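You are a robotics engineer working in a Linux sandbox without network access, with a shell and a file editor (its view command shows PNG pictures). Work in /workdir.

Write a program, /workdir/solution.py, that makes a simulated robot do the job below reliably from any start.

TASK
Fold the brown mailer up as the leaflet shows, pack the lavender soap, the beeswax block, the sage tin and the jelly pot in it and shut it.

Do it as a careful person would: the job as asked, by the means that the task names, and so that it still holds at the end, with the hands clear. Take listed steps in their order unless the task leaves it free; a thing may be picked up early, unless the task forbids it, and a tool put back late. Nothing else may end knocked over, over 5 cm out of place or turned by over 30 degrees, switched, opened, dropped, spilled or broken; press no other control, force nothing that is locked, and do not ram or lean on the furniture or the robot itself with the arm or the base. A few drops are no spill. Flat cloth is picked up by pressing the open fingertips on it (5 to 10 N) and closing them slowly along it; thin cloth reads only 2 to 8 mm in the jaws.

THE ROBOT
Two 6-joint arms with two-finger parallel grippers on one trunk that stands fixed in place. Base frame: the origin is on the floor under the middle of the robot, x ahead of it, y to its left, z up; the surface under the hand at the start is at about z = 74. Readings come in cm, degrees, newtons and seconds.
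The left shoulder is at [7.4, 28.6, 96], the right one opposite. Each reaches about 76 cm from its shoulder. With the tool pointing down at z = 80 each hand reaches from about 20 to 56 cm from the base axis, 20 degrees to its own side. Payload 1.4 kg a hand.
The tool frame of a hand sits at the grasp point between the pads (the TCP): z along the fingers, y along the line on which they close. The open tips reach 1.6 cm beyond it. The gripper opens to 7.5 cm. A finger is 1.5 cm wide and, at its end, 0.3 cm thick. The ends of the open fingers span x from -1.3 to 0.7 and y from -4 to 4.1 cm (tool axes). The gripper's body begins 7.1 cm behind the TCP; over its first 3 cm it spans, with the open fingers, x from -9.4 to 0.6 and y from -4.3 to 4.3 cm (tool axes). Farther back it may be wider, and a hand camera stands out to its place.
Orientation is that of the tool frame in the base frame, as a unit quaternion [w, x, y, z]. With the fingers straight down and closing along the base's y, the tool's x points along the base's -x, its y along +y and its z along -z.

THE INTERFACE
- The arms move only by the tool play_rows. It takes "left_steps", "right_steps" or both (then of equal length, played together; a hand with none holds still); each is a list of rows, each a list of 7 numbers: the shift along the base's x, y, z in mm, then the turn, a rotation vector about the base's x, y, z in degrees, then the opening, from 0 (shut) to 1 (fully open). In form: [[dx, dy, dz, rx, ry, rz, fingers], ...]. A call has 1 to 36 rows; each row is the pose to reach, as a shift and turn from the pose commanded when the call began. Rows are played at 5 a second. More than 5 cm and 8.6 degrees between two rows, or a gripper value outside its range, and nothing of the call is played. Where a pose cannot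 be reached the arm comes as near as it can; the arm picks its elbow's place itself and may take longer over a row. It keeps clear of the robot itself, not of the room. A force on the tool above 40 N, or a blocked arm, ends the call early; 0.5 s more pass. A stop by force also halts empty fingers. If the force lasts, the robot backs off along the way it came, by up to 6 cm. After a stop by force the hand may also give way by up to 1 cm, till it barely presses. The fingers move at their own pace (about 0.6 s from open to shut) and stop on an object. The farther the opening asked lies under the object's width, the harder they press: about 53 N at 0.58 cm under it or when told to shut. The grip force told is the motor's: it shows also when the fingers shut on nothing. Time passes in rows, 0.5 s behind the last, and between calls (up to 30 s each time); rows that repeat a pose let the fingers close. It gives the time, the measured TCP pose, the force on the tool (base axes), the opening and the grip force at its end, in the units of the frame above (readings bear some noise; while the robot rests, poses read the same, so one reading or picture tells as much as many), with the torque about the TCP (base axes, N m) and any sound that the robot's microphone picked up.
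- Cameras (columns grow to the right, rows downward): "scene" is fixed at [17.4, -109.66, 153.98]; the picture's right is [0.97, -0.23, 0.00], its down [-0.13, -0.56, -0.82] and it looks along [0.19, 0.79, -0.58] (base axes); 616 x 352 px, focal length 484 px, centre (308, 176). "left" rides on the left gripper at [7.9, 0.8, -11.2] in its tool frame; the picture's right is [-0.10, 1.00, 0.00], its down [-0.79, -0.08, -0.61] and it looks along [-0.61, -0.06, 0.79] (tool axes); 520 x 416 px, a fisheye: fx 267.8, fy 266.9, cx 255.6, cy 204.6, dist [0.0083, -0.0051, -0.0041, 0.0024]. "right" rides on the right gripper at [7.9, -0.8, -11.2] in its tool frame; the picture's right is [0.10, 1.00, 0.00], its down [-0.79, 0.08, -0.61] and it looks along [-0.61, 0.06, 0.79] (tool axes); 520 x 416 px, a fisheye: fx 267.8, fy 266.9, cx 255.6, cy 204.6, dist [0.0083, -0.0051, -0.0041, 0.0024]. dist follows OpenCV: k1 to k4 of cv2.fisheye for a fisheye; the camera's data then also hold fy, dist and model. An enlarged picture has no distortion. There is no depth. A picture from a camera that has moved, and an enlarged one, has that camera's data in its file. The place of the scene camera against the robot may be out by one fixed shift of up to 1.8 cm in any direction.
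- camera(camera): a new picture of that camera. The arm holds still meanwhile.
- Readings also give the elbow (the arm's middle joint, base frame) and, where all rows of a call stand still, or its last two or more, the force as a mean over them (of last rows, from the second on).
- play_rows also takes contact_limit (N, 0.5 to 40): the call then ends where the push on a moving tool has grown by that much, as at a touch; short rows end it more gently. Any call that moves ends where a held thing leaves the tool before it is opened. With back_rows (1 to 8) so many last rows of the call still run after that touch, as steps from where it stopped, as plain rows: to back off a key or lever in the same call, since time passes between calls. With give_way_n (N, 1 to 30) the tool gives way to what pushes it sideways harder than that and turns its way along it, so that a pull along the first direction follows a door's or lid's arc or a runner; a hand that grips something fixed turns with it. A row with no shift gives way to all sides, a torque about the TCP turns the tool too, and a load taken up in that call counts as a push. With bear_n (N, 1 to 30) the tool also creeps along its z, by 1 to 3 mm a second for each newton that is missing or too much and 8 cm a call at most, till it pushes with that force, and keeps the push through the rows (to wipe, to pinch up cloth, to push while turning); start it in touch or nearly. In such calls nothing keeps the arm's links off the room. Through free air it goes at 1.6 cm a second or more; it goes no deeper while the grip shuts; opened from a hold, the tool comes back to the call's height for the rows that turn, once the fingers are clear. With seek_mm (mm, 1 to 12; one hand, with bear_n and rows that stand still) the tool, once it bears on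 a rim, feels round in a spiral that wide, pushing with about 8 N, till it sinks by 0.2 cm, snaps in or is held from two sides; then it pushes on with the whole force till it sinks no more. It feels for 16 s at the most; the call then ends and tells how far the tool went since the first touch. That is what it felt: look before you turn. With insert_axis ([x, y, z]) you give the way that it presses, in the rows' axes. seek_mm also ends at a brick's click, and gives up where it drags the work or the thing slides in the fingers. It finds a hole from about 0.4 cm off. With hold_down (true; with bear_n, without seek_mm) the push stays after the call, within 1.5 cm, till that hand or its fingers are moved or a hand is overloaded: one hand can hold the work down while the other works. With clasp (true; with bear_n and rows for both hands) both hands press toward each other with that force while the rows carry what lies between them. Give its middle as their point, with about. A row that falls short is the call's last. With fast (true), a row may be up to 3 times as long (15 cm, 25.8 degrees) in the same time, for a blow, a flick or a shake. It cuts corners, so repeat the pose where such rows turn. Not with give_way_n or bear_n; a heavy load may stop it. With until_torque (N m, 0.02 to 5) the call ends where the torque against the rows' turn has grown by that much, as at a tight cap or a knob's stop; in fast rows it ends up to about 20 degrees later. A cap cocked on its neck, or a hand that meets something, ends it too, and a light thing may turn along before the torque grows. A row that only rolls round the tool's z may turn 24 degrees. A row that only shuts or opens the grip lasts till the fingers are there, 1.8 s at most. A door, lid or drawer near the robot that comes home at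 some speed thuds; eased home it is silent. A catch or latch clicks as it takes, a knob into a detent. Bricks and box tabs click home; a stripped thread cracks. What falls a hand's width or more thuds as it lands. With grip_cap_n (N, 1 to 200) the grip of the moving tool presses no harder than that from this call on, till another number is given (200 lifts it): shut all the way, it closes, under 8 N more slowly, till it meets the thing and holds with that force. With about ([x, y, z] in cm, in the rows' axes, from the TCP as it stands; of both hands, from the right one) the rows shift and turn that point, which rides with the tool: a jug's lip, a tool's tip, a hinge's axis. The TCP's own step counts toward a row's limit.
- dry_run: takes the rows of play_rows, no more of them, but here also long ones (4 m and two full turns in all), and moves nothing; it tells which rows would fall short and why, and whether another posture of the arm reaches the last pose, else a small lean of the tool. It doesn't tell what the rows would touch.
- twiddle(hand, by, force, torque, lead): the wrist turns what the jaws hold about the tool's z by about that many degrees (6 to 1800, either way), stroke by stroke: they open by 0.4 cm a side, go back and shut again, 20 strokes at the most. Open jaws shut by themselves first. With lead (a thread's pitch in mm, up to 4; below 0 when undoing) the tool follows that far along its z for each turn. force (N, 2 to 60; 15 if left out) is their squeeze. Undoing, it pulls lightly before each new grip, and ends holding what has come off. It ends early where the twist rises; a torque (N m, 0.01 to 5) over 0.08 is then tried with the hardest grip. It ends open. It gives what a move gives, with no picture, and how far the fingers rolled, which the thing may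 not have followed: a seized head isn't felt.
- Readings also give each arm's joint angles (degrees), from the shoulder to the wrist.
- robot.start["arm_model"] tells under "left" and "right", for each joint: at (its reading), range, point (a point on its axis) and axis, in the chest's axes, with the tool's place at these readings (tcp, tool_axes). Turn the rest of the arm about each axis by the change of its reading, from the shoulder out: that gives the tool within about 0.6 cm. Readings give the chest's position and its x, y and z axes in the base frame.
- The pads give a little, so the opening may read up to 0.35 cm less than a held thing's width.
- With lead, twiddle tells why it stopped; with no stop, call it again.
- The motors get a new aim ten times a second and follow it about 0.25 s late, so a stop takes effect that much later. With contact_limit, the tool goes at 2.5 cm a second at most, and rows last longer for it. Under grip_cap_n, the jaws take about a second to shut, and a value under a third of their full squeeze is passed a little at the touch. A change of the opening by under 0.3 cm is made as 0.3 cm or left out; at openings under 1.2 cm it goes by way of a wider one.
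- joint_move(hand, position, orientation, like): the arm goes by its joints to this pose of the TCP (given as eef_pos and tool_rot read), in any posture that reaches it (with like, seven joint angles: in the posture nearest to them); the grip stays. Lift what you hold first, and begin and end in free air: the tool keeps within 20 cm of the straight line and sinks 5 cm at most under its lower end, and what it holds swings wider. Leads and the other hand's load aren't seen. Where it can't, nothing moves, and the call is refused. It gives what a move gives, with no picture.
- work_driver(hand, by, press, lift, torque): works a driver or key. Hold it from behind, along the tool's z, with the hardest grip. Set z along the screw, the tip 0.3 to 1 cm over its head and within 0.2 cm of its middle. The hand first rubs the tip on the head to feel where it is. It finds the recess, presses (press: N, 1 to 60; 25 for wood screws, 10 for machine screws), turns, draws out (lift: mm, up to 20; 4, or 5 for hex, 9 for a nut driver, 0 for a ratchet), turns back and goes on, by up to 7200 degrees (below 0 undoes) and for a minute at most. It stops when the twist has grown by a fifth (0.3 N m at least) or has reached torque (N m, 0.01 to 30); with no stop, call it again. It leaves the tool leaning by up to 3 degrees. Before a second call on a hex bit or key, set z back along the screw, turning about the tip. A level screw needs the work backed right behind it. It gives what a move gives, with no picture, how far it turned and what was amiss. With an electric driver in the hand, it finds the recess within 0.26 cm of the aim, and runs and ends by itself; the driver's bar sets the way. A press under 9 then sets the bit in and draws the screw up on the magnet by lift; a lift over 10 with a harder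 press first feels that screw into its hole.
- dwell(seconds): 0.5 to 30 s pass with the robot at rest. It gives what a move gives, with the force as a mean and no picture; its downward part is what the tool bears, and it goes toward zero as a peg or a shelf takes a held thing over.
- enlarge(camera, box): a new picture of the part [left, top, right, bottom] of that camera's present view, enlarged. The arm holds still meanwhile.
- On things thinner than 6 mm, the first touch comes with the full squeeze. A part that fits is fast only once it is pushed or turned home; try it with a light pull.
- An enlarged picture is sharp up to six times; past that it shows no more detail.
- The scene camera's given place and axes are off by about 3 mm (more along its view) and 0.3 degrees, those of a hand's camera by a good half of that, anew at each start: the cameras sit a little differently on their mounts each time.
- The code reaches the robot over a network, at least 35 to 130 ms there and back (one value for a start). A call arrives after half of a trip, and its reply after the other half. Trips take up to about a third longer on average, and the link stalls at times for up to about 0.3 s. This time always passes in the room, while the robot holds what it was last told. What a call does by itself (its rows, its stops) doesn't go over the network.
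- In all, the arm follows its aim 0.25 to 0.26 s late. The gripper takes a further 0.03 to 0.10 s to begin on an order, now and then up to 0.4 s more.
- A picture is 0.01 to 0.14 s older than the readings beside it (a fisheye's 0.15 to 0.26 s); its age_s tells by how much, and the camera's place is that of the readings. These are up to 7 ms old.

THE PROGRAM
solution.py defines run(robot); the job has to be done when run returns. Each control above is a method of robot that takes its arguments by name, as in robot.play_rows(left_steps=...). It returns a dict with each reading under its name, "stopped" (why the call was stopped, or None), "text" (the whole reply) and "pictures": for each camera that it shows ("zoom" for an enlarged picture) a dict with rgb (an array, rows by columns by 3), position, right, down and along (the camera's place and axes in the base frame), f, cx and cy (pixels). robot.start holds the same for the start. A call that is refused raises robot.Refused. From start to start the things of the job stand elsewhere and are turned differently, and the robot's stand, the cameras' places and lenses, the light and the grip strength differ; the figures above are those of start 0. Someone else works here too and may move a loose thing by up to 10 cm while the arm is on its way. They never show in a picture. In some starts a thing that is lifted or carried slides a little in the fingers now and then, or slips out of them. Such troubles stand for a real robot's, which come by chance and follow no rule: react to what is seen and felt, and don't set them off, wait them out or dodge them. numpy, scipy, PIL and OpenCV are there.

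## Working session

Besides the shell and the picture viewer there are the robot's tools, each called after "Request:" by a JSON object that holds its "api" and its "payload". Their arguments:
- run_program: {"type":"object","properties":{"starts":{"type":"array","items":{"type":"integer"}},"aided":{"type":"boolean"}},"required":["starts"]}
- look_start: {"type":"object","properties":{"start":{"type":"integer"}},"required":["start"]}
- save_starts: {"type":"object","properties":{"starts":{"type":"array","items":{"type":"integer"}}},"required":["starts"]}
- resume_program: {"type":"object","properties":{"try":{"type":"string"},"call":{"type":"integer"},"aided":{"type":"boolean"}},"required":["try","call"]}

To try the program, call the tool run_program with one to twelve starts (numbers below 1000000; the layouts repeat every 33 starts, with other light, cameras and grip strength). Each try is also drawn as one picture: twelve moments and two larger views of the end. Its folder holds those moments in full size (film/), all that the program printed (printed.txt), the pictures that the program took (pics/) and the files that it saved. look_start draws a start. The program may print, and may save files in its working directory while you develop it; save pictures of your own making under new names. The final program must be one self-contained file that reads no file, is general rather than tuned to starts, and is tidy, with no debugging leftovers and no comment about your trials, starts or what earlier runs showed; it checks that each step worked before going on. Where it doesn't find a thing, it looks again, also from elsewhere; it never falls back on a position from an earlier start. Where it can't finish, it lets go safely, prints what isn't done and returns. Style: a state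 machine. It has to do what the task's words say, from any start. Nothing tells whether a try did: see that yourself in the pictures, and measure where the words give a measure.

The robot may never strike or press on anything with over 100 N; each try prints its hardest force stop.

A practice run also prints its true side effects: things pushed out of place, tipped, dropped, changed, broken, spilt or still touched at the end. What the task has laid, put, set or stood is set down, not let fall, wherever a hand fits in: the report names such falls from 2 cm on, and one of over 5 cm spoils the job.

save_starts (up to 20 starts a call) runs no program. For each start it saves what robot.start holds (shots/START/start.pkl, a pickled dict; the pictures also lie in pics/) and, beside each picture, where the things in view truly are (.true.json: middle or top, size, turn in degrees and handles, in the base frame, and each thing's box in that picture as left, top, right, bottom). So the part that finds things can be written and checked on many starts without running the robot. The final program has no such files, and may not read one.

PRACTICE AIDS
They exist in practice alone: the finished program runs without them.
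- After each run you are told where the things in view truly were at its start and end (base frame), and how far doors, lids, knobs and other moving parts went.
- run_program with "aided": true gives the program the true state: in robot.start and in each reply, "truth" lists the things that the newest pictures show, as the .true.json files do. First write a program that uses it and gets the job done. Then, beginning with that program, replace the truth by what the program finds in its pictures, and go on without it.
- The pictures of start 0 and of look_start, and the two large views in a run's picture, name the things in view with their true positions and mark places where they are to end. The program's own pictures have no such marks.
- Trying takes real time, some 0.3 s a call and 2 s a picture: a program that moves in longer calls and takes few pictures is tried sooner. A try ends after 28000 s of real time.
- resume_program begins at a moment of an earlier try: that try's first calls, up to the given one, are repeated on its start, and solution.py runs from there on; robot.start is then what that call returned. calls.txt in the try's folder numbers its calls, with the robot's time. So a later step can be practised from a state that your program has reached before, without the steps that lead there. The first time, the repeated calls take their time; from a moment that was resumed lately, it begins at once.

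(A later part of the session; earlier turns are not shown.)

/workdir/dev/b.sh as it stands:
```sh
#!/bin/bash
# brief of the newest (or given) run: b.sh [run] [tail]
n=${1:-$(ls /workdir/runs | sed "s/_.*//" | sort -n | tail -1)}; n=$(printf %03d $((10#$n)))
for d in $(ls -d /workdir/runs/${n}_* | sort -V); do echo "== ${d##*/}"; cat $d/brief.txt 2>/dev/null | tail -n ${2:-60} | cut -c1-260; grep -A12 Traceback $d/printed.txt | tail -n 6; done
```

Request:
{"api": "run_program", "payload": {"starts": [156,135,153,136,147,163,4,8,14,16], "aided": true}}

```text
start 156: the program ran to its end; ended at 2122 s after 982 calls; force stops 1, the hardest at 40 N; side effects: none; picture: runs/105_start156/film.png
truly, at the start (base frame, cm): brown mailer middle [32.3, -7.1, 74.1], turned -105.0 degrees; lavender soap middle [50.0, -34.2, 75.2], turned -73.0 degrees; brown mailer inside top [32.6, -7.2, 74.3], turned -105.0 degrees; beeswax block middle [52.1, 13.0, 75.0], turned -91.0 degrees; sage tin middle [30.9, 20.8, 75.2], turned 70.0 degrees; jelly pot middle [40.8, -39.5, 75.9], turned -67.0 degrees; brown mailer left front ear middle [26.7, 7.1, 74.1], turned to -0.0 degrees (shut 90.0, open 0.0); brown mailer front wall middle [23.3, -4.6, 74.1], turned to 0.0 degrees (shut 90.0, open 0.0); brown mailer left outer wall middle [35.7, 5.4, 74.1], turned to 0.0 degrees (shut 90.0, open 0.0); brown mailer right inner wall middle [27.0, -26.3, 74.1], turned to 0.0 degrees (shut 90.0, open 0.0); brown mailer right wall top middle [27.9, -23.0, 74.1], turned to 0.0 degrees (shut 90.0, open 0.0); brown mailer left wall top middle [36.6, 8.8, 74.1], turned to 0.0 degrees (shut 90.0, open 0.0); brown mailer right outer wall middle [28.8, -19.6, 74.1],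 turned to 0.0 degrees (shut 90.0, open 0.0); brown mailer left inner wall middle [37.5, 12.1, 74.1], turned to 0.0 degrees (shut 90.0, open 0.0); brown mailer right back ear middle [37.9, -21.3, 74.1], turned to 0.0 degrees (shut 90.0, open 0.0); brown mailer right front ear middle [20.2, -16.5, 74.1], turned to -0.0 degrees (shut 90.0, open 0.0)
truly, at the end (base frame, cm): brown mailer left wall top middle [38.6, 10.2, 80.5], turned to 88.8 degrees (shut 90.0, open 0.0); brown mailer right wall top middle [38.8, -8.8, 80.4], turned to 92.0 degrees (shut 90.0, open 0.0); brown mailer left outer wall middle [38.6, 10.6, 77.3], turned to 89.6 degrees (shut 90.0, open 0.0); brown mailer right outer wall middle [38.8, -9.1, 77.3], turned to 89.6 degrees (shut 90.0, open 0.0); brown mailer left inner wall middle [38.6, 9.9, 77.4], turned to 90.5 degrees (shut 90.0, open 0.0); brown mailer right inner wall middle [38.8, -8.4, 77.3], turned to 87.4 degrees (shut 90.0, open 0.0); brown mailer lid middle [38.7, 0.7, 80.2], turned to 91.0 degrees (shut 90.0, open 0.0); brown mailer front wall middle [32.5, 0.6, 77.3], turned to 89.2 degrees (shut 90.0, open 0.0); brown mailer tuck flap middle [32.8, 0.7, 77.2], turned to 88.6 degrees (shut 90.0, open 0.0); brown mailer back wall middle [44.8, 0.8, 77.3], turned to 91.2 degrees (shut 90.0, open 0.0)
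truly, parts that move: brown mailer left front ear turns from 90 (shut) to 0 (open) degrees: -0 at the start, -27.8 to 149.2 on the way, 89.5 at the end; brown mailer front wall turns from 90 (shut) to 0 (open) degrees: 0 at the start, 0 to 148.2 on the way, 89.2 at the end; brown mailer left outer wall turns from 90 (shut) to 0 (open) degrees: 0 at the start, -0.1 to 90.3 on the way, 89.6 at the end; brown mailer right inner wall turns from 90 (shut) to 0 (open) degrees: 0 at the start, 0 to 107.8 on the way, 87.4 at the end; brown mailer right wall top turns from 90 (shut) to 0 (open) degrees: 0 at the start, 0 to 93.9 on the way, 92 at the end; brown mailer left wall top turns from 90 (shut) to 0 (open) degrees: 0 at the start, 0 to 90.9 on the way, 88.8 at the end; brown mailer right outer wall turns from 90 (shut) to 0 (open) degrees: 0 at the start, 0 to 90.4 on the way, 89.6 at the end; brown mailer left inner wall turns from 90 (shut) to 0 (open) degrees: 0 at the start, 0 to 101.7 on the way, 90.5 at the end
clear: the sage tin is not where it was
shut: the lid does not come down with its flap folded under

start 135: the program ran to its end; ended at 2066 s after 941 calls; force stops 0; side effects: none; picture: runs/105_start135/film.png
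truly, at the start (base frame, cm): brown mailer middle [33.7, 5.3, 74.1], turned -118.0 degrees; lavender soap middle [52.6, -24.4, 75.2], turned 95.0 degrees; brown mailer inside top [34.1, 5.1, 74.3], turned -118.0 degrees; beeswax block middle [30.3, 33.9, 75.0], turned -141.0 degrees; sage tin middle [59.8, 21.9, 75.2], turned -174.0 degrees; jelly pot middle [35.0, -25.0, 75.9], turned -19.0 degrees; brown mailer left outer wall middle [39.9, 16.8, 74.1], turned to 0.0 degrees (shut 90.0, open 0.0); brown mailer left front ear middle [31.4, 20.4, 74.1], turned to -0.0 degrees (shut 90.0, open 0.0); brown mailer left wall top middle [41.5, 19.8, 74.1], turned to 0.0 degrees (shut 90.0, open 0.0); brown mailer left inner wall middle [43.1, 22.9, 74.1], turned to 0.0 degrees (shut 90.0, open 0.0); brown mailer front wall middle [25.5, 9.7, 74.1], turned to 0.0 degrees (shut 90.0, open 0.0); brown mailer left back ear middle [47.6, 11.8, 74.1], turned to 0.0 degrees (shut 90.0, open 0.0); brown mailer right outer wall middle [27.6, -6.2, 74.1], turned to 0.0 degrees (shut 90.0, open 0.0); brown mailer right wall top middle [25.9, -9.2, 74.1], turned to 0.0 degrees (shut 90.0, open 0.0); brown mailer back wall middle [41.9, 0.9, 74.1], turned to -0.0 degrees (shut 90.0, open 0.0); brown mailer right inner wall middle [24.3, -12.3, 74.1], turned to 0.0 degrees (shut 90.0, open 0.0)
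truly, at the end (base frame, cm): brown mailer middle [40.8, 0.2, 74.1], turned -96.0 degrees; brown mailer left wall top middle [41.8, 9.7, 80.5], turned to 86.2 degrees (shut 90.0, open 0.0); brown mailer right wall top middle [39.8, -9.3, 80.5], turned to 90.4 degrees (shut 90.0, open 0.0); brown mailer left outer wall middle [41.8, 10.0, 77.3], turned to 89.6 degrees (shut 90.0, open 0.0); brown mailer right outer wall middle [39.8, -9.6, 77.3], turned to 89.6 degrees (shut 90.0, open 0.0); brown mailer left inner wall middle [41.7, 9.3, 77.4], turned to 93.1 degrees (shut 90.0, open 0.0); brown mailer right inner wall middle [39.9, -8.9, 77.3], turned to 89.0 degrees (shut 90.0, open 0.0); brown mailer front wall middle [34.6, 0.8, 77.3], turned to 89.2 degrees (shut 90.0, open 0.0); brown mailer lid middle [40.8, 0.2, 80.2], turned to 91.0 degrees (shut 90.0, open 0.0)
truly, parts that move: brown mailer left outer wall turns from 90 (shut) to 0 (open) degrees: 0 at the start, 0 to 90.4 on the way, 89.6 at the end; brown mailer left front ear turns from 90 (shut) to 0 (open) degrees: -0 at the start, -27.8 to 148.9 on the way, 89.5 at the end; brown mailer left wall top turns from 90 (shut) to 0 (open) degrees: 0 at the start, 0 to 87.6 on the way, 86.2 at the end; brown mailer left inner wall turns from 90 (shut) to 0 (open) degrees: 0 at the start, 0 to 110.7 on the way, 93.1 at the end; brown mailer front wall turns from 90 (shut) to 0 (open) degrees: 0 at the start, 0 to 148.2 on the way, 89.2 at the end; brown mailer left back ear turns from 90 (shut) to 0 (open) degrees: 0 at the start, -14 to 150.3 on the way, 89.6 at the end; brown mailer right outer wall turns from 90 (shut) to 0 (open) degrees: 0 at the start, 0 to 90.2 on the way, 89.6 at the end; brown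 mailer right wall top turns from 90 (shut) to 0 (open) degrees: 0 at the start, 0 to 91.7 on the way, 90.4 at the end
back_wall: the right hand was stopped
back_wall: the right hand was stopped
pack: the jelly pot is not where it was
shut: the lid does not come down with its flap folded under

start 153: the program ran to its end; ended at 2168 s after 1014 calls; force stops 0; side effects: none; picture: runs/105_start153/film.png
truly, at the start (base frame, cm): brown mailer middle [45.7, -14.9, 74.1], turned -117.0 degrees; lavender soap middle [50.7, -41.8, 75.2], turned 169.0 degrees; brown mailer inside top [46.1, -15.1, 74.3], turned -117.0 degrees; beeswax block middle [52.4, 15.4, 75.0], turned 147.0 degrees; sage tin middle [56.3, 24.7, 75.2], turned 17.0 degrees; jelly pot middle [40.0, -42.9, 75.9], turned -82.0 degrees; brown mailer right wall top middle [38.1, -29.5, 74.1], turned to 0.0 degrees (shut 90.0, open 0.0); brown mailer right inner wall middle [36.6, -32.6, 74.1], turned to 0.0 degrees (shut 90.0, open 0.0); brown mailer right outer wall middle [39.7, -26.4, 74.1], turned to 0.0 degrees (shut 90.0, open 0.0); brown mailer right front ear middle [31.9, -21.6, 74.1], turned to -0.0 degrees (shut 90.0, open 0.0); brown mailer right back ear middle [48.2, -30.0, 74.1], turned to 0.0 degrees (shut 90.0, open 0.0); brown mailer front wall middle [37.5, -10.6, 74.1], turned to 0.0 degrees (shut 90.0, open 0.0); brown mailer back wall middle [54.0, -19.2, 74.1], turned to -0.0 degrees (shut 90.0, open 0.0); brown mailer right lid wing middle [57.1, -33.2, 74.1], turned to 0.0 degrees (shut 90.0, open 0.0); brown mailer lid middle [62.1, -23.4, 74.1], turned to -0.0 degrees (shut 90.0, open 0.0); brown mailer left front ear middle [43.2, 0.2, 74.1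], turned to -0.0 degrees (shut 90.0, open 0.0)
truly, at the end (base frame, cm): brown mailer middle [38.8, 0.3, 74.1], turned -99.0 degrees; brown mailer right wall top middle [37.3, -9.1, 80.4], turned to 90.5 degrees (shut 90.0, open 0.0); brown mailer left wall top middle [40.2, 9.7, 80.4], turned to 93.8 degrees (shut 90.0, open 0.0); brown mailer right outer wall middle [37.3, -9.5, 77.3], turned to 89.6 degrees (shut 90.0, open 0.0); brown mailer left outer wall middle [40.2, 10.0, 77.3], turned to 89.6 degrees (shut 90.0, open 0.0); brown mailer left lid wing middle [40.1, 8.9, 77.9], turned to 90.0 degrees (shut 90.0, open 0.0); brown mailer right inner wall middle [37.4, -8.8, 77.3], turned to 88.9 degrees (shut 90.0, open 0.0); brown mailer left inner wall middle [40.1, 9.3, 77.3], turned to 85.6 degrees (shut 90.0, open 0.0); brown mailer front wall middle [32.6, 1.2, 77.3], turned to 89.2 degrees (shut 90.0, open 0.0); brown mailer lid middle [38.8, 0.3, 80.2], turned to 91.0 degrees (shut 90.0, open 0.0); brown mailer back wall middle [44.8, -0.6, 77.3], turned to 91.2 degrees (shut 90.0, open 0.0)
truly, parts that move: brown mailer right wall top turns from 90 (shut) to 0 (open) degrees: 0 at the start, 0 to 94 on the way, 90.5 at the end; brown mailer right inner wall turns from 90 (shut) to 0 (open) degrees: 0 at the start, 0 to 107 on the way, 88.9 at the end; brown mailer right outer wall turns from 90 (shut) to 0 (open) degrees: 0 at the start, -2.9 to 90.4 on the way, 89.6 at the end; brown mailer right front ear turns from 90 (shut) to 0 (open) degrees: -0 at the start, -27.8 to 157.7 on the way, 89.5 at the end; brown mailer right back ear turns from 90 (shut) to 0 (open) degrees: 0 at the start, -21.9 to 151.4 on the way, 89.6 at the end; brown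 mailer front wall turns from 90 (shut) to 0 (open) degrees: 0 at the start, 0 to 148.1 on the way, 89.2 at the end; brown mailer back wall turns from 90 (shut) to 0 (open) degrees: -0 at the start, -0 to 91.2 on the way, 91.2 at the end; brown mailer right lid wing turns from 90 (shut) to 0 (open) degrees: 0 at the start, -1.8 to 152.2 on the way, 89.1 at the end
clear: the beeswax block is not where it was
back_wall: the left hand slid off the mailer
pack: the jelly pot is not where it was
shut: the lid does not come down with its flap folded under

start 136: the program ran to its end; ended at 1963 s after 885 calls; force stops 0; side effects: none; picture: runs/105_start136/film.png
truly, at the start (base frame, cm): brown mailer middle [36.3, 2.7, 74.1], turned -119.0 degrees; lavender soap middle [51.8, -26.1, 75.2], turned -149.0 degrees; brown mailer inside top [36.6, 2.5, 74.3], turned -119.0 degrees; beeswax block middle [57.2, 25.9, 75.0], turned 178.0 degrees; sage tin middle [36.0, 27.5, 75.2], turned 27.0 degrees; jelly pot middle [40.6, -36.4, 75.9], turned 4.0 degrees; brown mailer right outer wall middle [30.0, -8.7, 74.1], turned to 0.0 degrees (shut 90.0, open 0.0); brown mailer right wall top middle [28.3, -11.7, 74.1], turned to 0.0 degrees (shut 90.0, open 0.0); brown mailer right inner wall middle [26.7, -14.7, 74.1], turned to 0.0 degrees (shut 90.0, open 0.0); brown mailer right back ear middle [38.4, -12.4, 74.1], turned to 0.0 degrees (shut 90.0, open 0.0); brown mailer right front ear middle [22.4, -3.6, 74.1], turned to -0.0 degrees (shut 90.0, open 0.0); brown mailer back wall middle [44.5, -1.8, 74.1], turned to -0.0 degrees (shut 90.0, open 0.0); brown mailer right lid wing middle [47.2, -15.9, 74.1], turned to 0.0 degrees (shut 90.0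, open 0.0); brown mailer front wall middle [28.2, 7.2, 74.1], turned to 0.0 degrees (shut 90.0, open 0.0); brown mailer lid middle [52.5, -6.2, 74.1], turned to -0.0 degrees (shut 90.0, open 0.0); brown mailer left back ear middle [50.2, 9.0, 74.1], turned to 0.0 degrees (shut 90.0, open 0.0)
truly, at the end (base frame, cm): brown mailer middle [38.5, 0.0, 74.1], turned -94.0 degrees; brown mailer left wall top middle [39.1, 9.5, 80.5], turned to 86.0 degrees (shut 90.0, open 0.0); brown mailer right wall top middle [37.8, -9.5, 80.5], turned to 87.0 degrees (shut 90.0, open 0.0); brown mailer left outer wall middle [39.2, 9.8, 77.3], turned to 89.6 degrees (shut 90.0, open 0.0); brown mailer right outer wall middle [37.8, -9.9, 77.3], turned to 89.6 degrees (shut 90.0, open 0.0); brown mailer left inner wall middle [39.1, 9.1, 77.4], turned to 93.3 degrees (shut 90.0, open 0.0); brown mailer right inner wall middle [37.8, -9.1, 77.4], turned to 92.3 degrees (shut 90.0, open 0.0); brown mailer lid middle [38.5, 0.0, 80.2], turned to 91.0 degrees (shut 90.0, open 0.0); brown mailer front wall middle [32.3, 0.4, 77.3], turned to 89.2 degrees (shut 90.0, open 0.0)
truly, parts that move: brown mailer right outer wall turns from 90 (shut) to 0 (open) degrees: 0 at the start, -2.6 to 90.4 on the way, 89.6 at the end; brown mailer right wall top turns from 90 (shut) to 0 (open) degrees: 0 at the start, 0 to 89.1 on the way, 87 at the end; brown mailer right inner wall turns from 90 (shut) to 0 (open) degrees: 0 at the start, 0 to 110.9 on the way, 92.3 at the end; brown mailer right back ear turns from 90 (shut) to 0 (open) degrees: 0 at the start, -15.2 to 148.7 on the way, 89.6 at the end; brown mailer right front ear turns from 90 (shut) to 0 (open) degrees: -0 at the start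, -27.8 to 161.6 on the way, 89.5 at the end; brown mailer back wall turns from 90 (shut) to 0 (open) degrees: -0 at the start, -0.1 to 92.2 on the way, 91.2 at the end; brown mailer right lid wing turns from 90 (shut) to 0 (open) degrees: 0 at the start, -5 to 148.2 on the way, 89.1 at the end; brown mailer front wall turns from 90 (shut) to 0 (open) degrees: 0 at the start, 0 to 148.1 on the way, 89.2 at the end
shut: the lid does not come down with its flap folded under

start 147: the program ran to its end; ended at 2020 s after 879 calls; force stops 0; side effects: none; picture: runs/105_start147/film.png
truly, at the start (base frame, cm): brown mailer middle [34.4, 0.3, 74.1], turned -90.0 degrees; lavender soap middle [55.4, -23.8, 75.2], turned -66.0 degrees; brown mailer inside top [34.8, 0.3, 74.3], turned -90.0 degrees; beeswax block middle [42.8, 37.0, 75.0], turned -31.0 degrees; sage tin middle [64.9, 20.8, 75.2], turned 13.0 degrees; jelly pot middle [63.5, -21.9, 75.9], turned -15.0 degrees; brown mailer left wall top middle [34.3, 16.8, 74.1], turned to 0.0 degrees (shut 90.0, open 0.0); brown mailer left inner wall middle [34.3, 20.3, 74.1], turned to 0.0 degrees (shut 90.0, open 0.0); brown mailer left outer wall middle [34.3, 13.3, 74.1], turned to 0.0 degrees (shut 90.0, open 0.0); brown mailer left back ear middle [43.5, 12.7, 74.1], turned to 0.0 degrees (shut 90.0, open 0.0); brown mailer left front ear middle [25.2, 12.5, 74.1], turned to -0.0 degrees (shut 90.0, open 0.0); brown mailer left lid wing middle [52.9, 11.5, 74.1], turned to 0.0 degrees (shut 90.0, open 0.0); brown mailer back wall middle [43.7, 0.4, 74.1], turned to -0.0 degrees (shut 90.0, open 0.0); brown mailer front wall middle [25.1, 0.3, 74.1], turned to 0.0 degrees (shut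 90.0, open 0.0); brown mailer lid middle [52.9, 0.5, 74.1], turned to -0.0 degrees (shut 90.0, open 0.0); brown mailer right outer wall middle [34.5, -12.7, 74.1], turned to 0.0 degrees (shut 90.0, open 0.0)
truly, at the end (base frame, cm): brown mailer middle [39.8, 0.1, 74.1], turned -87.0 degrees; brown mailer left wall top middle [39.4, 9.6, 80.5], turned to 80.2 degrees (shut 90.0, open 0.0); brown mailer right wall top middle [40.3, -9.4, 80.5], turned to 89.0 degrees (shut 90.0, open 0.0); brown mailer left front ear middle [35.9, 9.5, 77.2], turned to 89.5 degrees (shut 90.0, open 0.0); brown mailer left outer wall middle [39.4, 10.0, 77.3], turned to 89.6 degrees (shut 90.0, open 0.0); brown mailer right outer wall middle [40.3, -9.7, 77.3], turned to 89.6 degrees (shut 90.0, open 0.0); brown mailer left inner wall middle [39.4, 9.3, 77.5], turned to 99.1 degrees (shut 90.0, open 0.0); brown mailer left lid wing middle [39.4, 8.9, 77.9], turned to 89.1 degrees (shut 90.0, open 0.0); brown mailer right lid wing middle [40.3, -8.6, 77.9], turned to 89.1 degrees (shut 90.0, open 0.0); brown mailer right inner wall middle [40.3, -9.0, 77.4], turned to 90.4 degrees (shut 90.0, open 0.0); brown mailer lid middle [39.9, 0.1, 80.2], turned to 91.0 degrees (shut 90.0, open 0.0); brown mailer front wall middle [33.7, -0.2, 77.3], turned to 89.2 degrees (shut 90.0, open 0.0); brown mailer tuck flap middle [34.0, -0.2, 77.2], turned to 88.6 degrees (shut 90.0, open 0.0)
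truly, parts that move: brown mailer left wall top turns from 90 (shut) to 0 (open) degrees: 0 at the start, 0 to 83.4 on the way, 80.2 at the end; brown mailer left inner wall turns from 90 (shut) to 0 (open) degrees: 0 at the start, 0 to 108.6 on the way, 99.1 at the end; brown mailer left outer wall turns from 90 (shut) to 0 (open) degrees: 0 at the start, -1.8 to 90.4 on the way, 89.6 at the end; brown mailer left back ear turns from 90 (shut) to 0 (open) degrees: 0 at the start, -25.5 to 149.5 on the way, 89.6 at the end; brown mailer left front ear turns from 90 (shut) to 0 (open) degrees: -0 at the start, -23.1 to 153.4 on the way, 89.5 at the end; brown mailer left lid wing turns from 90 (shut) to 0 (open) degrees: 0 at the start, 0 to 142.6 on the way, 89.1 at the end; brown mailer back wall turns from 90 (shut) to 0 (open) degrees: -0 at the start, -0 to 91.2 on the way, 91.2 at the end; brown mailer front wall turns from 90 (shut) to 0 (open) degrees: 0 at the start, 0 to 146.1 on the way, 89.2 at the end
shut: the lid does not come down with its flap folded under
shut: the left hand did not get to [33.2  9.5 83.2]

start 163: the program ran to its end; ended at 1995 s after 904 calls; force stops 0; side effects: none; picture: runs/105_start163/film.png
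truly, at the start (base frame, cm): brown mailer middle [39.2, 7.2, 74.1], turned -108.0 degrees; lavender soap middle [41.5, -29.5, 75.2], turned -27.0 degrees; brown mailer inside top [39.6, 7.0, 74.3], turned -108.0 degrees; beeswax block middle [50.0, 38.7, 75.0], turned 179.0 degrees; sage tin middle [59.4, 27.1, 75.2], turned 141.0 degrees; jelly pot middle [54.5, -28.8, 75.9], turned -14.0 degrees; brown mailer right front ear middle [26.6, -1.6, 74.1], turned to -0.0 degrees (shut 90.0, open 0.0); brown mailer right wall top middle [34.0, -8.5, 74.1], turned to 0.0 degrees (shut 90.0, open 0.0); brown mailer right outer wall middle [35.1, -5.2, 74.1], turned to 0.0 degrees (shut 90.0, open 0.0); brown mailer right inner wall middle [32.9, -11.7, 74.1], turned to 0.0 degrees (shut 90.0, open 0.0); brown mailer front wall middle [30.4, 10.1, 74.1], turned to 0.0 degrees (shut 90.0, open 0.0); brown mailer right back ear middle [44.0, -7.4, 74.1], turned to 0.0 degrees (shut 90.0, open 0.0); brown mailer back wall middle [48.0, 4.2, 74.1], turned to -0.0 degrees (shut 90.0, open 0.0); brown mailer right lid wing middle [53.3, -9.2, 74.1], turned to 0.0 degrees (shut 90.0, open 0.0); brown mailer left front ear middle [34.4, 21.7, 74.1], turned to -0.0 degrees (shut 90.0, open 0.0); brown mailer left outer wall middle [43.3, 19.5, 74.1], turned to 0.0 degrees (shut 90.0, open 0.0)
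truly, at the end (base frame, cm): brown mailer left wall top middle [37.9, 10.1, 80.5], turned to 79.9 degrees (shut 90.0, open 0.0); brown mailer right wall top middle [38.9, -9.0, 80.5], turned to 87.4 degrees (shut 90.0, open 0.0); brown mailer left outer wall middle [37.9, 10.4, 77.3], turned to 89.6 degrees (shut 90.0, open 0.0); brown mailer left inner wall middle [37.9, 9.7, 77.5], turned to 99.3 degrees (shut 90.0, open 0.0); brown mailer right outer wall middle [38.9, -9.3, 77.3], turned to 89.6 degrees (shut 90.0, open 0.0); brown mailer right inner wall middle [38.9, -8.6, 77.4], turned to 91.9 degrees (shut 90.0, open 0.0); brown mailer lid middle [38.4, 0.5, 80.2], turned to 91.0 degrees (shut 90.0, open 0.0); brown mailer front wall middle [32.2, 0.2, 77.3], turned to 89.2 degrees (shut 90.0, open 0.0); brown mailer tuck flap middle [32.5, 0.2, 77.2], turned to 88.6 degrees (shut 90.0, open 0.0); brown mailer back wall middle [44.5, 0.9, 77.3], turned to 91.2 degrees (shut 90.0, open 0.0)
truly, parts that move: brown mailer right front ear turns from 90 (shut) to 0 (open) degrees: -0 at the start, -28.1 to 160.3 on the way, 89.5 at the end; brown mailer right wall top turns from 90 (shut) to 0 (open) degrees: 0 at the start, 0 to 89.7 on the way, 87.4 at the end; brown mailer right outer wall turns from 90 (shut) to 0 (open) degrees: 0 at the start, -2.7 to 90.4 on the way, 89.6 at the end; brown mailer right inner wall turns from 90 (shut) to 0 (open) degrees: 0 at the start, 0 to 112.2 on the way, 91.9 at the end; brown mailer front wall turns from 90 (shut) to 0 (open) degrees: 0 at the start, 0 to 148.4 on the way, 89.2 at the end; brown mailer right back ear turns from 90 (shut) to 0 (open) degrees: 0 at the start, -23.6 to 144.1 on the way, 89.5 at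 the end; brown mailer back wall turns from 90 (shut) to 0 (open) degrees: -0 at the start, -0 to 91.2 on the way, 91.2 at the end; brown mailer right lid wing turns from 90 (shut) to 0 (open) degrees: 0 at the start, -2.3 to 150.1 on the way, 89.1 at the end
pack: the beeswax block is not where it was
shut: the lid does not come down with its flap folded under

start 4: the program ran to its end; ended at 1903 s after 912 calls; force stops 0; side effects: none; picture: runs/105_start4/film.png
truly, at the start (base frame, cm): brown mailer middle [36.3, 2.7, 74.1], turned -119.0 degrees; lavender soap middle [51.8, -26.1, 75.2], turned -149.0 degrees; brown mailer inside top [36.6, 2.5, 74.3], turned -119.0 degrees; beeswax block middle [57.2, 25.9, 75.0], turned 178.0 degrees; sage tin middle [36.0, 27.5, 75.2], turned 27.0 degrees; jelly pot middle [40.6, -36.4, 75.9], turned 4.0 degrees; brown mailer right back ear middle [38.4, -12.4, 74.1], turned to 0.0 degrees (shut 90.0, open 0.0); brown mailer right wall top middle [28.3, -11.7, 74.1], turned to 0.0 degrees (shut 90.0, open 0.0); brown mailer right inner wall middle [26.7, -14.7, 74.1], turned to 0.0 degrees (shut 90.0, open 0.0); brown mailer right outer wall middle [30.0, -8.7, 74.1], turned to 0.0 degrees (shut 90.0, open 0.0); brown mailer right lid wing middle [47.2, -15.9, 74.1], turned to 0.0 degrees (shut 90.0, open 0.0); brown mailer back wall middle [44.5, -1.8, 74.1], turned to -0.0 degrees (shut 90.0, open 0.0); brown mailer right front ear middle [22.4, -3.6, 74.1], turned to -0.0 degrees (shut 90.0, open 0.0); brown mailer lid middle [52.5, -6.2, 74.1], turned to -0.0 degrees (shut 90.0, open 0.0); brown mailer front wall middle [28.2, 7.2, 74.1], turned to 0.0 degrees (shut 90.0, open 0.0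); brown mailer tuck flap middle [60.1, -10.4, 74.1], turned to -0.0 degrees (shut 90.0, open 0.0)
truly, at the end (base frame, cm): brown mailer middle [34.3, 0.2, 74.1], turned -100.0 degrees; lavender soap middle [34.3, 5.6, 75.5], turned 171.0 degrees; brown mailer inside top [34.7, 0.2, 74.3], turned -100.0 degrees; beeswax block middle [34.3, 0.3, 75.3], turned 169.0 degrees; sage tin middle [31.3, -4.4, 75.5], turned -30.0 degrees; jelly pot middle [36.2, -6.0, 76.2], turned 23.0 degrees; brown mailer tuck flap middle [36.7, -0.2, 92.8], turned to 77.6 degrees (shut 90.0, open 0.0); brown mailer lid middle [39.8, -0.8, 86.4], turned to 2.5 degrees (shut 90.0, open 0.0); brown mailer right lid wing middle [36.0, -9.0, 86.4], turned to 87.1 degrees (shut 90.0, open 0.0); brown mailer left lid wing middle [39.1, 8.3, 86.4], turned to 88.1 degrees (shut 90.0, open 0.0); brown mailer left wall top middle [36.0, 9.6, 80.4], turned to 92.9 degrees (shut 90.0, open 0.0); brown mailer right wall top middle [32.6, -9.1, 80.5], turned to 89.8 degrees (shut 90.0, open 0.0); brown mailer left outer wall middle [36.0, 9.9, 77.3], turned to 89.6 degrees (shut 90.0, open 0.0); brown mailer left inner wall middle [35.9, 9.2, 77.3], turned to 86.5 degrees (shut 90.0, open 0.0); brown mailer back wall middle [40.3, -0.8, 77.3], turned to 91.2 degrees (shut 90.0, open 0.0); brown mailer front wall middle [28.2, 1.3, 77.3], turned to 89.6 degrees (shut 90.0, open 0.0)
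truly, parts that move: brown mailer right back ear turns from 90 (shut) to 0 (open) degrees: 0 at the start, -17.3 to 150.7 on the way, 89.5 at the end; brown mailer right wall top turns from 90 (shut) to 0 (open) degrees: 0 at the start, 0 to 94.9 on the way, 89.8 at the end; brown mailer right inner wall turns from 90 (shut) to 0 (open) degrees: 0 at the start, 0 to 110.8 on the way, 89.5 at the end; brown mailer right outer wall turns from 90 (shut) to 0 (open) degrees: 0 at the start, -2.1 to 91.4 on the way, 89.6 at the end; brown mailer right lid wing turns from 90 (shut) to 0 (open) degrees: 0 at the start, -4.4 to 150.9 on the way, 87.1 at the end; brown mailer back wall turns from 90 (shut) to 0 (open) degrees: -0 at the start, -0.1 to 91.2 on the way, 91.2 at the end; brown mailer right front ear turns from 90 (shut) to 0 (open) degrees: -0 at the start, -23.5 to 158.6 on the way, 89.5 at the end; brown mailer lid turns from 90 (shut) to 0 (open) degrees: -0 at the start, -20.2 to 38.5 on the way, 2.5 at the end
clear: the sage tin is not where it was
shut: the lid does not come down with its flap folded under
shut: the lid does not come down with its flap folded under

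start 8: the program ran to its end; ended at 1980 s after 940 calls; force stops 0; side effects: none; picture: runs/105_start8/film.png
truly, at the start (base frame, cm): brown mailer middle [45.0, -6.0, 74.1], turned -112.0 degrees; lavender soap middle [54.3, -35.5, 75.2], turned 117.0 degrees; brown mailer inside top [45.3, -6.1, 74.3], turned -112.0 degrees; beeswax block middle [58.6, 21.2, 75.0], turned -122.0 degrees; sage tin middle [35.3, 26.9, 75.2], turned 102.0 degrees; jelly pot middle [36.0, -31.7, 75.9], turned 92.0 degrees; brown mailer right front ear middle [31.9, -14.0, 74.1], turned to -0.0 degrees (shut 90.0, open 0.0); brown mailer left front ear middle [41.0, 8.8, 74.1], turned to -0.0 degrees (shut 90.0, open 0.0); brown mailer right outer wall middle [40.2, -18.0, 74.1], turned to 0.0 degrees (shut 90.0, open 0.0); brown mailer right wall top middle [38.9, -21.3, 74.1], turned to 0.0 degrees (shut 90.0, open 0.0); brown mailer right inner wall middle [37.6, -24.5, 74.1], turned to 0.0 degrees (shut 90.0, open 0.0); brown mailer front wall middle [36.3, -2.5, 74.1], turned to 0.0 degrees (shut 90.0, open 0.0); brown mailer left outer wall middle [49.8, 6.1, 74.1], turned to 0.0 degrees (shut 90.0, open 0.0); brown mailer right back ear middle [49.0, -20.7, 74.1], turned to 0.0 degrees (shut 90.0, open 0.0); brown mailer left wall top middle [51.0, 9.4, 74.1], turned to 0.0 degrees (shut 90.0, open 0.0); brown mailer left inner wall middle [52.3, 12.5, 74.1], turned to 0.0 degrees (shut 90.0, open 0.0)
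truly, at the end (base frame, cm): brown mailer middle [40.5, -0.7, 74.1], turned -91.0 degrees; lavender soap middle [40.9, 5.5, 75.5], turned 176.0 degrees; brown mailer inside top [40.9, -0.7, 74.3], turned -91.0 degrees; beeswax block middle [40.7, -0.2, 75.3], turned 175.0 degrees; sage tin middle [39.0, -6.4, 75.5], turned 49.0 degrees; jelly pot middle [44.2, -6.8, 76.2], turned 126.0 degrees; brown mailer right lid wing middle [44.5, -9.5, 86.7], turned to 90.3 degrees (shut 90.0, open 0.0); brown mailer right wall top middle [40.3, -10.2, 80.4], turned to 93.3 degrees (shut 90.0, open 0.0); brown mailer right front ear middle [36.9, -10.2, 77.2], turned to 89.5 degrees (shut 90.0, open 0.0); brown mailer right outer wall middle [40.3, -10.6, 77.3], turned to 89.6 degrees (shut 90.0, open 0.0); brown mailer right inner wall middle [40.3, -9.9, 77.3], turned to 86.0 degrees (shut 90.0, open 0.0); brown mailer tuck flap middle [44.5, -0.8, 91.8], turned to 104.2 degrees (shut 90.0, open 0.0); brown mailer front wall middle [34.3, -0.6, 77.3], turned to 89.6 degrees (shut 90.0, open 0.0); brown mailer lid middle [46.9, -0.8, 86.4], turned to -2.4 degrees (shut 90.0, open 0.0); brown mailer back wall middle [46.6, -0.8, 77.3], turned to 89.6 degrees (shut 90.0, open 0.0); brown mailer left lid wing middle [44.7, 7.8, 86.7], turned to 93.3 degrees (shut 90.0, open 0.0)
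truly, parts that move: brown mailer right front ear turns from 90 (shut) to 0 (open) degrees: -0 at the start, -49 to 161.2 on the way, 89.5 at the end; brown mailer left front ear turns from 90 (shut) to 0 (open) degrees: -0 at the start, -49 to 153.9 on the way, 89.5 at the end; brown mailer right outer wall turns from 90 (shut) to 0 (open) degrees: 0 at the start, -3.4 to 90.4 on the way, 89.6 at the end; brown mailer right wall top turns from 90 (shut) to 0 (open) degrees: 0 at the start, 0 to 94.6 on the way, 93.3 at the end; brown mailer right inner wall turns from 90 (shut) to 0 (open) degrees: 0 at the start, 0 to 102.7 on the way, 86 at the end; brown mailer front wall turns from 90 (shut) to 0 (open) degrees: 0 at the start, 0 to 153.5 on the way, 89.6 at the end; brown mailer left outer wall turns from 90 (shut) to 0 (open) degrees: 0 at the start, 0 to 90.4 on the way, 89.6 at the end; brown mailer right back ear turns from 90 (shut) to 0 (open) degrees: 0 at the start, -25.2 to 152.6 on the way, 89.5 at the end
clear: the sage tin is not where it was
shut: the lid does not come down with its flap folded under
shut: the mailer is not where it was

start 14: the program ran to its end; ended at 2062 s after 972 calls; force stops 0; side effects: none; picture: runs/105_start14/film.png
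truly, at the start (base frame, cm): brown mailer middle [43.5, 1.9, 74.1], turned -81.0 degrees; lavender soap middle [59.7, -13.4, 75.2], turned 84.0 degrees; brown mailer inside top [43.9, 2.0, 74.3], turned -81.0 degrees; beeswax block middle [50.0, 40.0, 75.0], turned -17.0 degrees; sage tin middle [40.6, 39.3, 75.2], turned 140.0 degrees; jelly pot middle [48.9, -30.1, 75.9], turned -163.0 degrees; brown mailer right front ear middle [36.3, -11.5, 74.1], turned to -0.0 degrees (shut 90.0, open 0.0); brown mailer front wall middle [34.4, 0.5, 74.1], turned to 0.0 degrees (shut 90.0, open 0.0); brown mailer right outer wall middle [45.5, -10.9, 74.1], turned to 0.0 degrees (shut 90.0, open 0.0); brown mailer right wall top middle [46.0, -14.4, 74.1], turned to 0.0 degrees (shut 90.0, open 0.0); brown mailer right inner wall middle [46.5, -17.7, 74.1], turned to 0.0 degrees (shut 90.0, open 0.0); brown mailer left inner wall middle [40.5, 21.6, 74.1], turned to 0.0 degrees (shut 90.0, open 0.0); brown mailer left wall top middle [41.0, 18.2, 74.1], turned to 0.0 degrees (shut 90.0, open 0.0); brown mailer left front ear middle [32.6, 12.7, 74.1], turned to -0.0 degrees (shut 90.0, open 0.0); brown mailer left outer wall middle [41.6, 14.8, 74.1], turned to 0.0 degrees (shut 90.0, open 0.0); brown mailer right back ear middle [54.4, -8.8, 74.1], turned to 0.0 degrees (shut 90.0, open 0.0)
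truly, at the end (base frame, cm): brown mailer middle [39.1, -0.5, 74.1], turned -95.0 degrees; brown mailer right wall top middle [38.3, -10.0, 80.4], turned to 93.1 degrees (shut 90.0, open 0.0); brown mailer left wall top middle [40.0, 9.0, 80.5], turned to 86.2 degrees (shut 90.0, open 0.0); brown mailer right outer wall middle [38.2, -10.3, 77.3], turned to 89.6 degrees (shut 90.0, open 0.0); brown mailer right inner wall middle [38.3, -9.6, 77.3], turned to 86.2 degrees (shut 90.0, open 0.0); brown mailer left outer wall middle [40.0, 9.3, 77.3], turned to 89.6 degrees (shut 90.0, open 0.0); brown mailer left lid wing middle [40.0, 8.2, 77.9], turned to 89.1 degrees (shut 90.0, open 0.0); brown mailer left inner wall middle [40.0, 8.6, 77.4], turned to 93.1 degrees (shut 90.0, open 0.0); brown mailer lid middle [39.2, -0.5, 80.2], turned to 91.0 degrees (shut 90.0, open 0.0); brown mailer front wall middle [33.0, 0.1, 77.3], turned to 89.2 degrees (shut 90.0, open 0.0); brown mailer back wall middle [45.2, -1.0, 77.3], turned to 91.2 degrees (shut 90.0, open 0.0)
truly, parts that move: brown mailer right front ear turns from 90 (shut) to 0 (open) degrees: -0 at the start, -26.9 to 170.6 on the way, 89.5 at the end; brown mailer front wall turns from 90 (shut) to 0 (open) degrees: 0 at the start, 0 to 147.4 on the way, 89.2 at the end; brown mailer right outer wall turns from 90 (shut) to 0 (open) degrees: 0 at the start, -1 to 90.8 on the way, 89.6 at the end; brown mailer right wall top turns from 90 (shut) to 0 (open) degrees: 0 at the start, 0 to 94.1 on the way, 93.1 at the end; brown mailer right inner wall turns from 90 (shut) to 0 (open) degrees: 0 at the start, 0 to 106.5 on the way, 86.2 at the end; brown mailer left inner wall turns from 90 (shut) to 0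 (open) degrees: 0 at the start, 0 to 104.5 on the way, 93.1 at the end; brown mailer left wall top turns from 90 (shut) to 0 (open) degrees: 0 at the start, 0 to 86.2 on the way, 86.2 at the end; brown mailer left front ear turns from 90 (shut) to 0 (open) degrees: -0 at the start, -26.9 to 149.4 on the way, 89.5 at the end
shut: the lid does not come down with its flap folded under

start 16: the program ran to its end; ended at 1920 s after 891 calls; force stops 0; side effects: none; picture: runs/105_start16/film.png
truly, at the start (base frame, cm): brown mailer middle [45.9, -11.4, 74.1], turned -58.0 degrees; lavender soap middle [60.3, -34.1, 75.2], turned -179.0 degrees; brown mailer inside top [46.2, -11.2, 74.3], turned -58.0 degrees; beeswax block middle [52.3, 19.6, 75.0], turned -169.0 degrees; sage tin middle [36.7, 20.5, 75.2], turned 5.0 degrees; jelly pot middle [46.7, -43.0, 75.9], turned -78.0 degrees; brown mailer left inner wall middle [35.2, 5.4, 74.1], turned to 0.0 degrees (shut 90.0, open 0.0); brown mailer left wall top middle [37.0, 2.5, 74.1], turned to 0.0 degrees (shut 90.0, open 0.0); brown mailer left front ear middle [31.6, -6.0, 74.1], turned to -0.0 degrees (shut 90.0, open 0.0); brown mailer left outer wall middle [38.9, -0.4, 74.1], turned to 0.0 degrees (shut 90.0, open 0.0); brown mailer front wall middle [38.1, -16.4, 74.1], turned to 0.0 degrees (shut 90.0, open 0.0); brown mailer left back ear middle [47.1, 3.9, 74.1], turned to 0.0 degrees (shut 90.0, open 0.0); brown mailer right front ear middle [44.7, -26.6, 74.1], turned to -0.0 degrees (shut 90.0, open 0.0); brown mailer left lid wing middle [55.6, 7.9, 74.1], turned to 0.0 degrees (shut 90.0, open 0.0); brown mailer right outer wall middle [52.9, -22.3, 74.1], turned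 to 0.0 degrees (shut 90.0, open 0.0); brown mailer back wall middle [53.8, -6.4, 74.1], turned to -0.0 degrees (shut 90.0, open 0.0)
truly, at the end (base frame, cm): brown mailer middle [40.2, -0.9, 74.1], turned -93.0 degrees; brown mailer right wall top middle [39.7, -10.4, 80.4], turned to 92.0 degrees (shut 90.0, open 0.0); brown mailer right outer wall middle [39.7, -10.7, 77.3], turned to 89.6 degrees (shut 90.0, open 0.0); brown mailer left wall top middle [40.7, 8.6, 80.4], turned to 93.6 degrees (shut 90.0, open 0.0); brown mailer right inner wall middle [39.7, -10.0, 77.3], turned to 87.4 degrees (shut 90.0, open 0.0); brown mailer left outer wall middle [40.7, 8.9, 77.3], turned to 89.6 degrees (shut 90.0, open 0.0); brown mailer left lid wing middle [40.7, 7.8, 77.9], turned to 90.3 degrees (shut 90.0, open 0.0); brown mailer left inner wall middle [40.7, 8.2, 77.3], turned to 85.7 degrees (shut 90.0, open 0.0); brown mailer lid middle [40.2, -0.9, 80.2], turned to 91.0 degrees (shut 90.0, open 0.0); brown mailer front wall middle [34.0, -0.6, 77.3], turned to 89.2 degrees (shut 90.0, open 0.0); brown mailer back wall middle [46.3, -1.2, 77.3], turned to 91.2 degrees (shut 90.0, open 0.0)
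truly, parts that move: brown mailer left inner wall turns from 90 (shut) to 0 (open) degrees: 0 at the start, 0 to 101.8 on the way, 85.7 at the end; brown mailer left wall top turns from 90 (shut) to 0 (open) degrees: 0 at the start, 0 to 94.9 on the way, 93.6 at the end; brown mailer left front ear turns from 90 (shut) to 0 (open) degrees: -0 at the start, -12.7 to 148.9 on the way, 89.5 at the end; brown mailer left outer wall turns from 90 (shut) to 0 (open) degrees: 0 at the start, -1.6 to 90 on the way, 89.6 at the end; brown mailer front wall turns from 90 (shut) to 0 (open) degrees: 0 at the start, 0 to 142.3 on the way, 89.2 at the end; brown mailer left back ear turns from 90 (shut) to 0 (open) degrees: 0 at the start, -24 to 152.7 on the way, 89.6 at the end; brown mailer right front ear turns from 90 (shut) to 0 (open) degrees: -0 at the start, -12.7 to 165.4 on the way, 89.5 at the end; brown mailer left lid wing turns from 90 (shut) to 0 (open) degrees: 0 at the start, -7.6 to 151.3 on the way, 90.3 at the end
pack: the left hand did not get to [39.5 -5.3 84.2]
pack: the sage tin is not in the fingers
shut: the lid does not come down with its flap folded under
```

```bash
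cd /workdir/dev && ./b.sh 105 9 | cut -c1-250
```

```text
== 105_start4
#708 pack | BLOCK in[-0.3 0.1 1.3]
#740 tuck turn_tuck | tuck 49
#767 shut shut_lid !! #804 Tro the lid does not come down with its flap folded under @ shut_lid | BOX 39.3 -0.4 -5 boxerr[1.4 0.1 4.1] lid 18(b23) tuck 78(b72)
#804 recover | 
#814 shut reopen | lid -2 tuck 61
#833 shut shut_lid !! #869 Tro the lid does not come down with its flap folded under @ shut_lid | BOX 37.1 -0.2 -6 boxerr[2.4 -0.1 0.9] lid 3 tuck 78(b72) POT in[2.8 -5.7 2.2] err[5.3 0.9 0.] TIN in[-2.2 -5.1 1.5] err[4.3 -0.5 0.] SOAP in[-1. 5.2 1.5
#869 recover | 
#879 shut haul shut_lid !! #912 Tro the lid does not come down with its flap folded under @ shut_lid | BOX 34.3 0.2 -10 boxerr[2.4 -0.1 2.1] tuck 78(b72) POT in[2.9 -5.8 2.2] err[8.4 0.7 0.] TIN in[-2.2 -5.1 1.5] err[7.4 -1.1 0.] SOAP in[-0.9 5.3 1.5
END #912 cpu 149 real 2394
== 105_start8
#711 pack | SOAP in[-0.9 5. 1.5]
#738 pack | BLOCK in[-0.9 0.4 1.3]
#768 tuck turn_tuck | tuck 50
#795 shut shut_lid !! #827 Tro the lid does not come down with its flap folded under @ shut_lid | lid 10(b15) tuck 74
#827 recover | 
#838 shut shut_lid !! #900 Tro the mailer is not where it was @ inspect | BOX 27.3 4.2 -42 boxerr[7.1 -2.7 33.7] back 90(b116) lid -15(b55) tuck 172(b80) POT in[3.9 -6.1 2.3] err[18. -1.9 0.] TIN in[-1.4 -5.7 1.6] err[16.2 -6.2 0.] SOAP in[0.5 6.3 1.
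#900 recover | BOX 27.5 4.4 -45 back 90(b103) lid -2(b-24) tuck 104(b112)
#911 shut haul shut_lid !! #940 NoR the left hand finds no room @ approach<shut_lid | BOX 40.5 -0.7 -1 back 90(b100) lid -2(b-22) tuck 104(b112) POT in[3.8 -6. 2.2] err[-0.1 2. 0.] TIN in[-1.4 -5.7 1.5] SOAP in[0.3 6.2 1.5] BLOCK in[0.2 0.5 1.3]
END #940 cpu 166 real 2481
== 105_start14
#734 pack | SOAP in[-0.9 4.7 1.5]
#769 pack | BLOCK in[-0.1 0.3 1.3]
#797 tuck turn_tuck | tuck 48
#826 shut shut_lid !! #871 Tro the lid does not come down with its flap folded under @ shut_lid | BOX 40.6 -0.6 -4 lid 24(b55) tuck 77(b72)
#871 recover | boxerr[-2.2 0.2 0.2]
#881 shut reopen | lid -3 tuck 63
#903 shut shut_lid | BOX 39.1 -0.5 -5 lid 88 tuck 92(b84) POT in[2.4 -5.7 2.2] err[2.6 1. 0.] TIN in[-2.4 -4.5 1.5] err[1.5 -0.6 0.] BLOCK in[0.2 0.4 1.3]
#957 shut press_lid | 
END #972 cpu 173 real 2627
== 105_start16
#672 pack | SOAP in[-0.9 4.5 1.5]
#699 pack | BLOCK in[-0.2 0.3 1.3]
#723 tuck turn_tuck | tuck 51
#746 shut shut_lid !! #790 Tro the lid does not come down with its flap folded under @ shut_lid | BOX 41.3 -0.9 -1 lid 27(b37) tuck 77(b72)
#790 recover | 
#800 shut reopen | lid -4 tuck 64
#820 shut shut_lid | BOX 40.2 -0.9 -3 lid 91 tuck 89
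#874 shut press_lid | 
END #891 cpu 141 real 2438
== 105_start135
#706 pack | SOAP in[-0.5 4.5 1.5]
#733 pack | BLOCK in[-0.2 0.4 1.3]
#761 tuck turn_tuck | tuck 50
#792 shut shut_lid !! #838 Tro the lid does not come down with its flap folded under @ shut_lid | lid 25(b36) tuck 69
#838 recover | 
#848 shut reopen | lid -3 tuck 58
#869 shut shut_lid | BOX 40.8 0.2 -6 lid 91 tuck 89 wR 89(b94)
#925 shut press_lid | 
END #941 cpu 153 real 2532
== 105_start136
#630 pack | SOAP in[-1.2 4.4 1.5]
#657 pack | BLOCK in[-0.5 -0.1 1.3]
#688 tuck turn_tuck | tuck 47
#717 shut shut_lid !! #766 Tro the lid does not come down with its flap folded under @ shut_lid | BOX 39.7 -0.5 -9 boxerr[0.9 -0. 4.2] lid 26(b37) tuck 75
#766 recover | 
#776 shut reopen | lid -4 tuck 63
#796 shut haul shut_lid | BOX 38.5 0.0 -4 lid 89 tuck 91 TIN in[-2.3 -5.4 1.5] err[1.9 -0.3 0.] SOAP in[-1.2 5.1 1.5] err[2.7 -0.6 -0.5] BLOCK in[-0.4 -0.1 1.3] err[2.4 -0.7 -0.1]
#868 shut press_lid | 
END #885 cpu 140 real 2432
== 105_start147
#668 tuck turn_tuck | tuck 51 tL 80(b90) iL 99(b90)
#695 shut shut_lid !! #736 Tro the lid does not come down with its flap folded under @ shut_lid | BOX 39.4 -0.4 -3 lid 22(b34) tuck 74 tL 80(b90) iL 99(b90)
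#736 recover | tL 80(b90) iL 99(b90)
#746 shut reopen | lid -3 tuck 64 tL 80(b90) iL 99(b90)
#770 shut haul !! #773 Tro the left hand did not get to [33.2  9.5 83.2] @ bring<arrive<approach<haul<keep_on_bench | tL 80(b90) iL 99(b90)
#773 recover | tL 80(b90) iL 99(b90)
#783 shut haul shut_lid | BOX 39.8 0.1 3 lid 91 tuck 89 tL 80(b90) iL 99(b90)
#862 shut press_lid | tL 80(b90) iL 99(b90)
END #877 cpu 154 real 2597
== 105_start153
#759 pack | SOAP in[-1. 4.7 1.5]
#793 pack | BLOCK in[-0.4 0.2 1.3]
#819 tuck turn_tuck | tuck 49
#849 shut shut_lid !! #901 Tro the lid does not come down with its flap folded under @ shut_lid | back 91 lid 26(b37) tuck 75
#901 recover | 
#912 shut reopen | lid -4 tuck 64
#934 shut shut_lid | BOX 38.8 0.3 -9 lid 87 tuck 92 POT in[3.1 -6.5 2.2] err[3.7 2.1 0.] TIN in[-2.3 -5.2 1.5] err[3. -0.2 0.] BLOCK in[-0.1 0.1 1.3] err[2.4 -0.1 0.7]
#999 shut press_lid | 
END #1014 cpu 153 real 2625
== 105_start156
#751 pack | SOAP in[-0.7 4.7 1.5]
#782 pack | BLOCK in[0.2 0.1 1.3]
#813 tuck turn_tuck | BOX 40.7 0.6 -5 tuck 49
#837 shut shut_lid !! #883 Tro the lid does not come down with its flap folded under @ shut_lid | BOX 39.8 0.6 -2 lid 25(b37) tuck 74
#883 recover | 
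#893 shut reopen | lid -4 tuck 63
#914 shut shut_lid | BOX 38.7 0.7 1 lid 88 tuck 92 SOAP in[-0.6 5. 1.5] err[2.7 -0.3 0.1]
#968 shut press_lid | 
END #982 cpu 145 real 2640
== 105_start163
#666 recover | tL 80(b90) iL 99(b90)
#677 pack | tL 80(b90) iL 99(b90) BLOCK in[-0.6 0.3 1.3]
#722 tuck turn_tuck | tuck 50 tL 80(b90) iL 99(b90)
#752 shut shut_lid !! #796 Tro the lid does not come down with its flap folded under @ shut_lid | BOX 39.9 0.5 0 back 91 lid 24(b34) tuck 77(b72) tL 80(b90) iL 99(b90)
#796 recover | tL 80(b90) iL 99(b90)
#807 shut reopen | lid -3 tuck 65 tL 80(b90) iL 99(b90)
#832 shut shut_lid | BOX 38.4 0.5 3 lid 88 tuck 91 tL 80(b90) iL 99(b90) SOAP in[-0.3 5.2 1.5] err[3.1 -0.7 -0.3] BLOCK in[-0.4 0.1 1.3] err[3.1 -1. -0.9]
#889 shut press_lid | tL 80(b90) iL 99(b90)
END #904 cpu 148 real 2556
```

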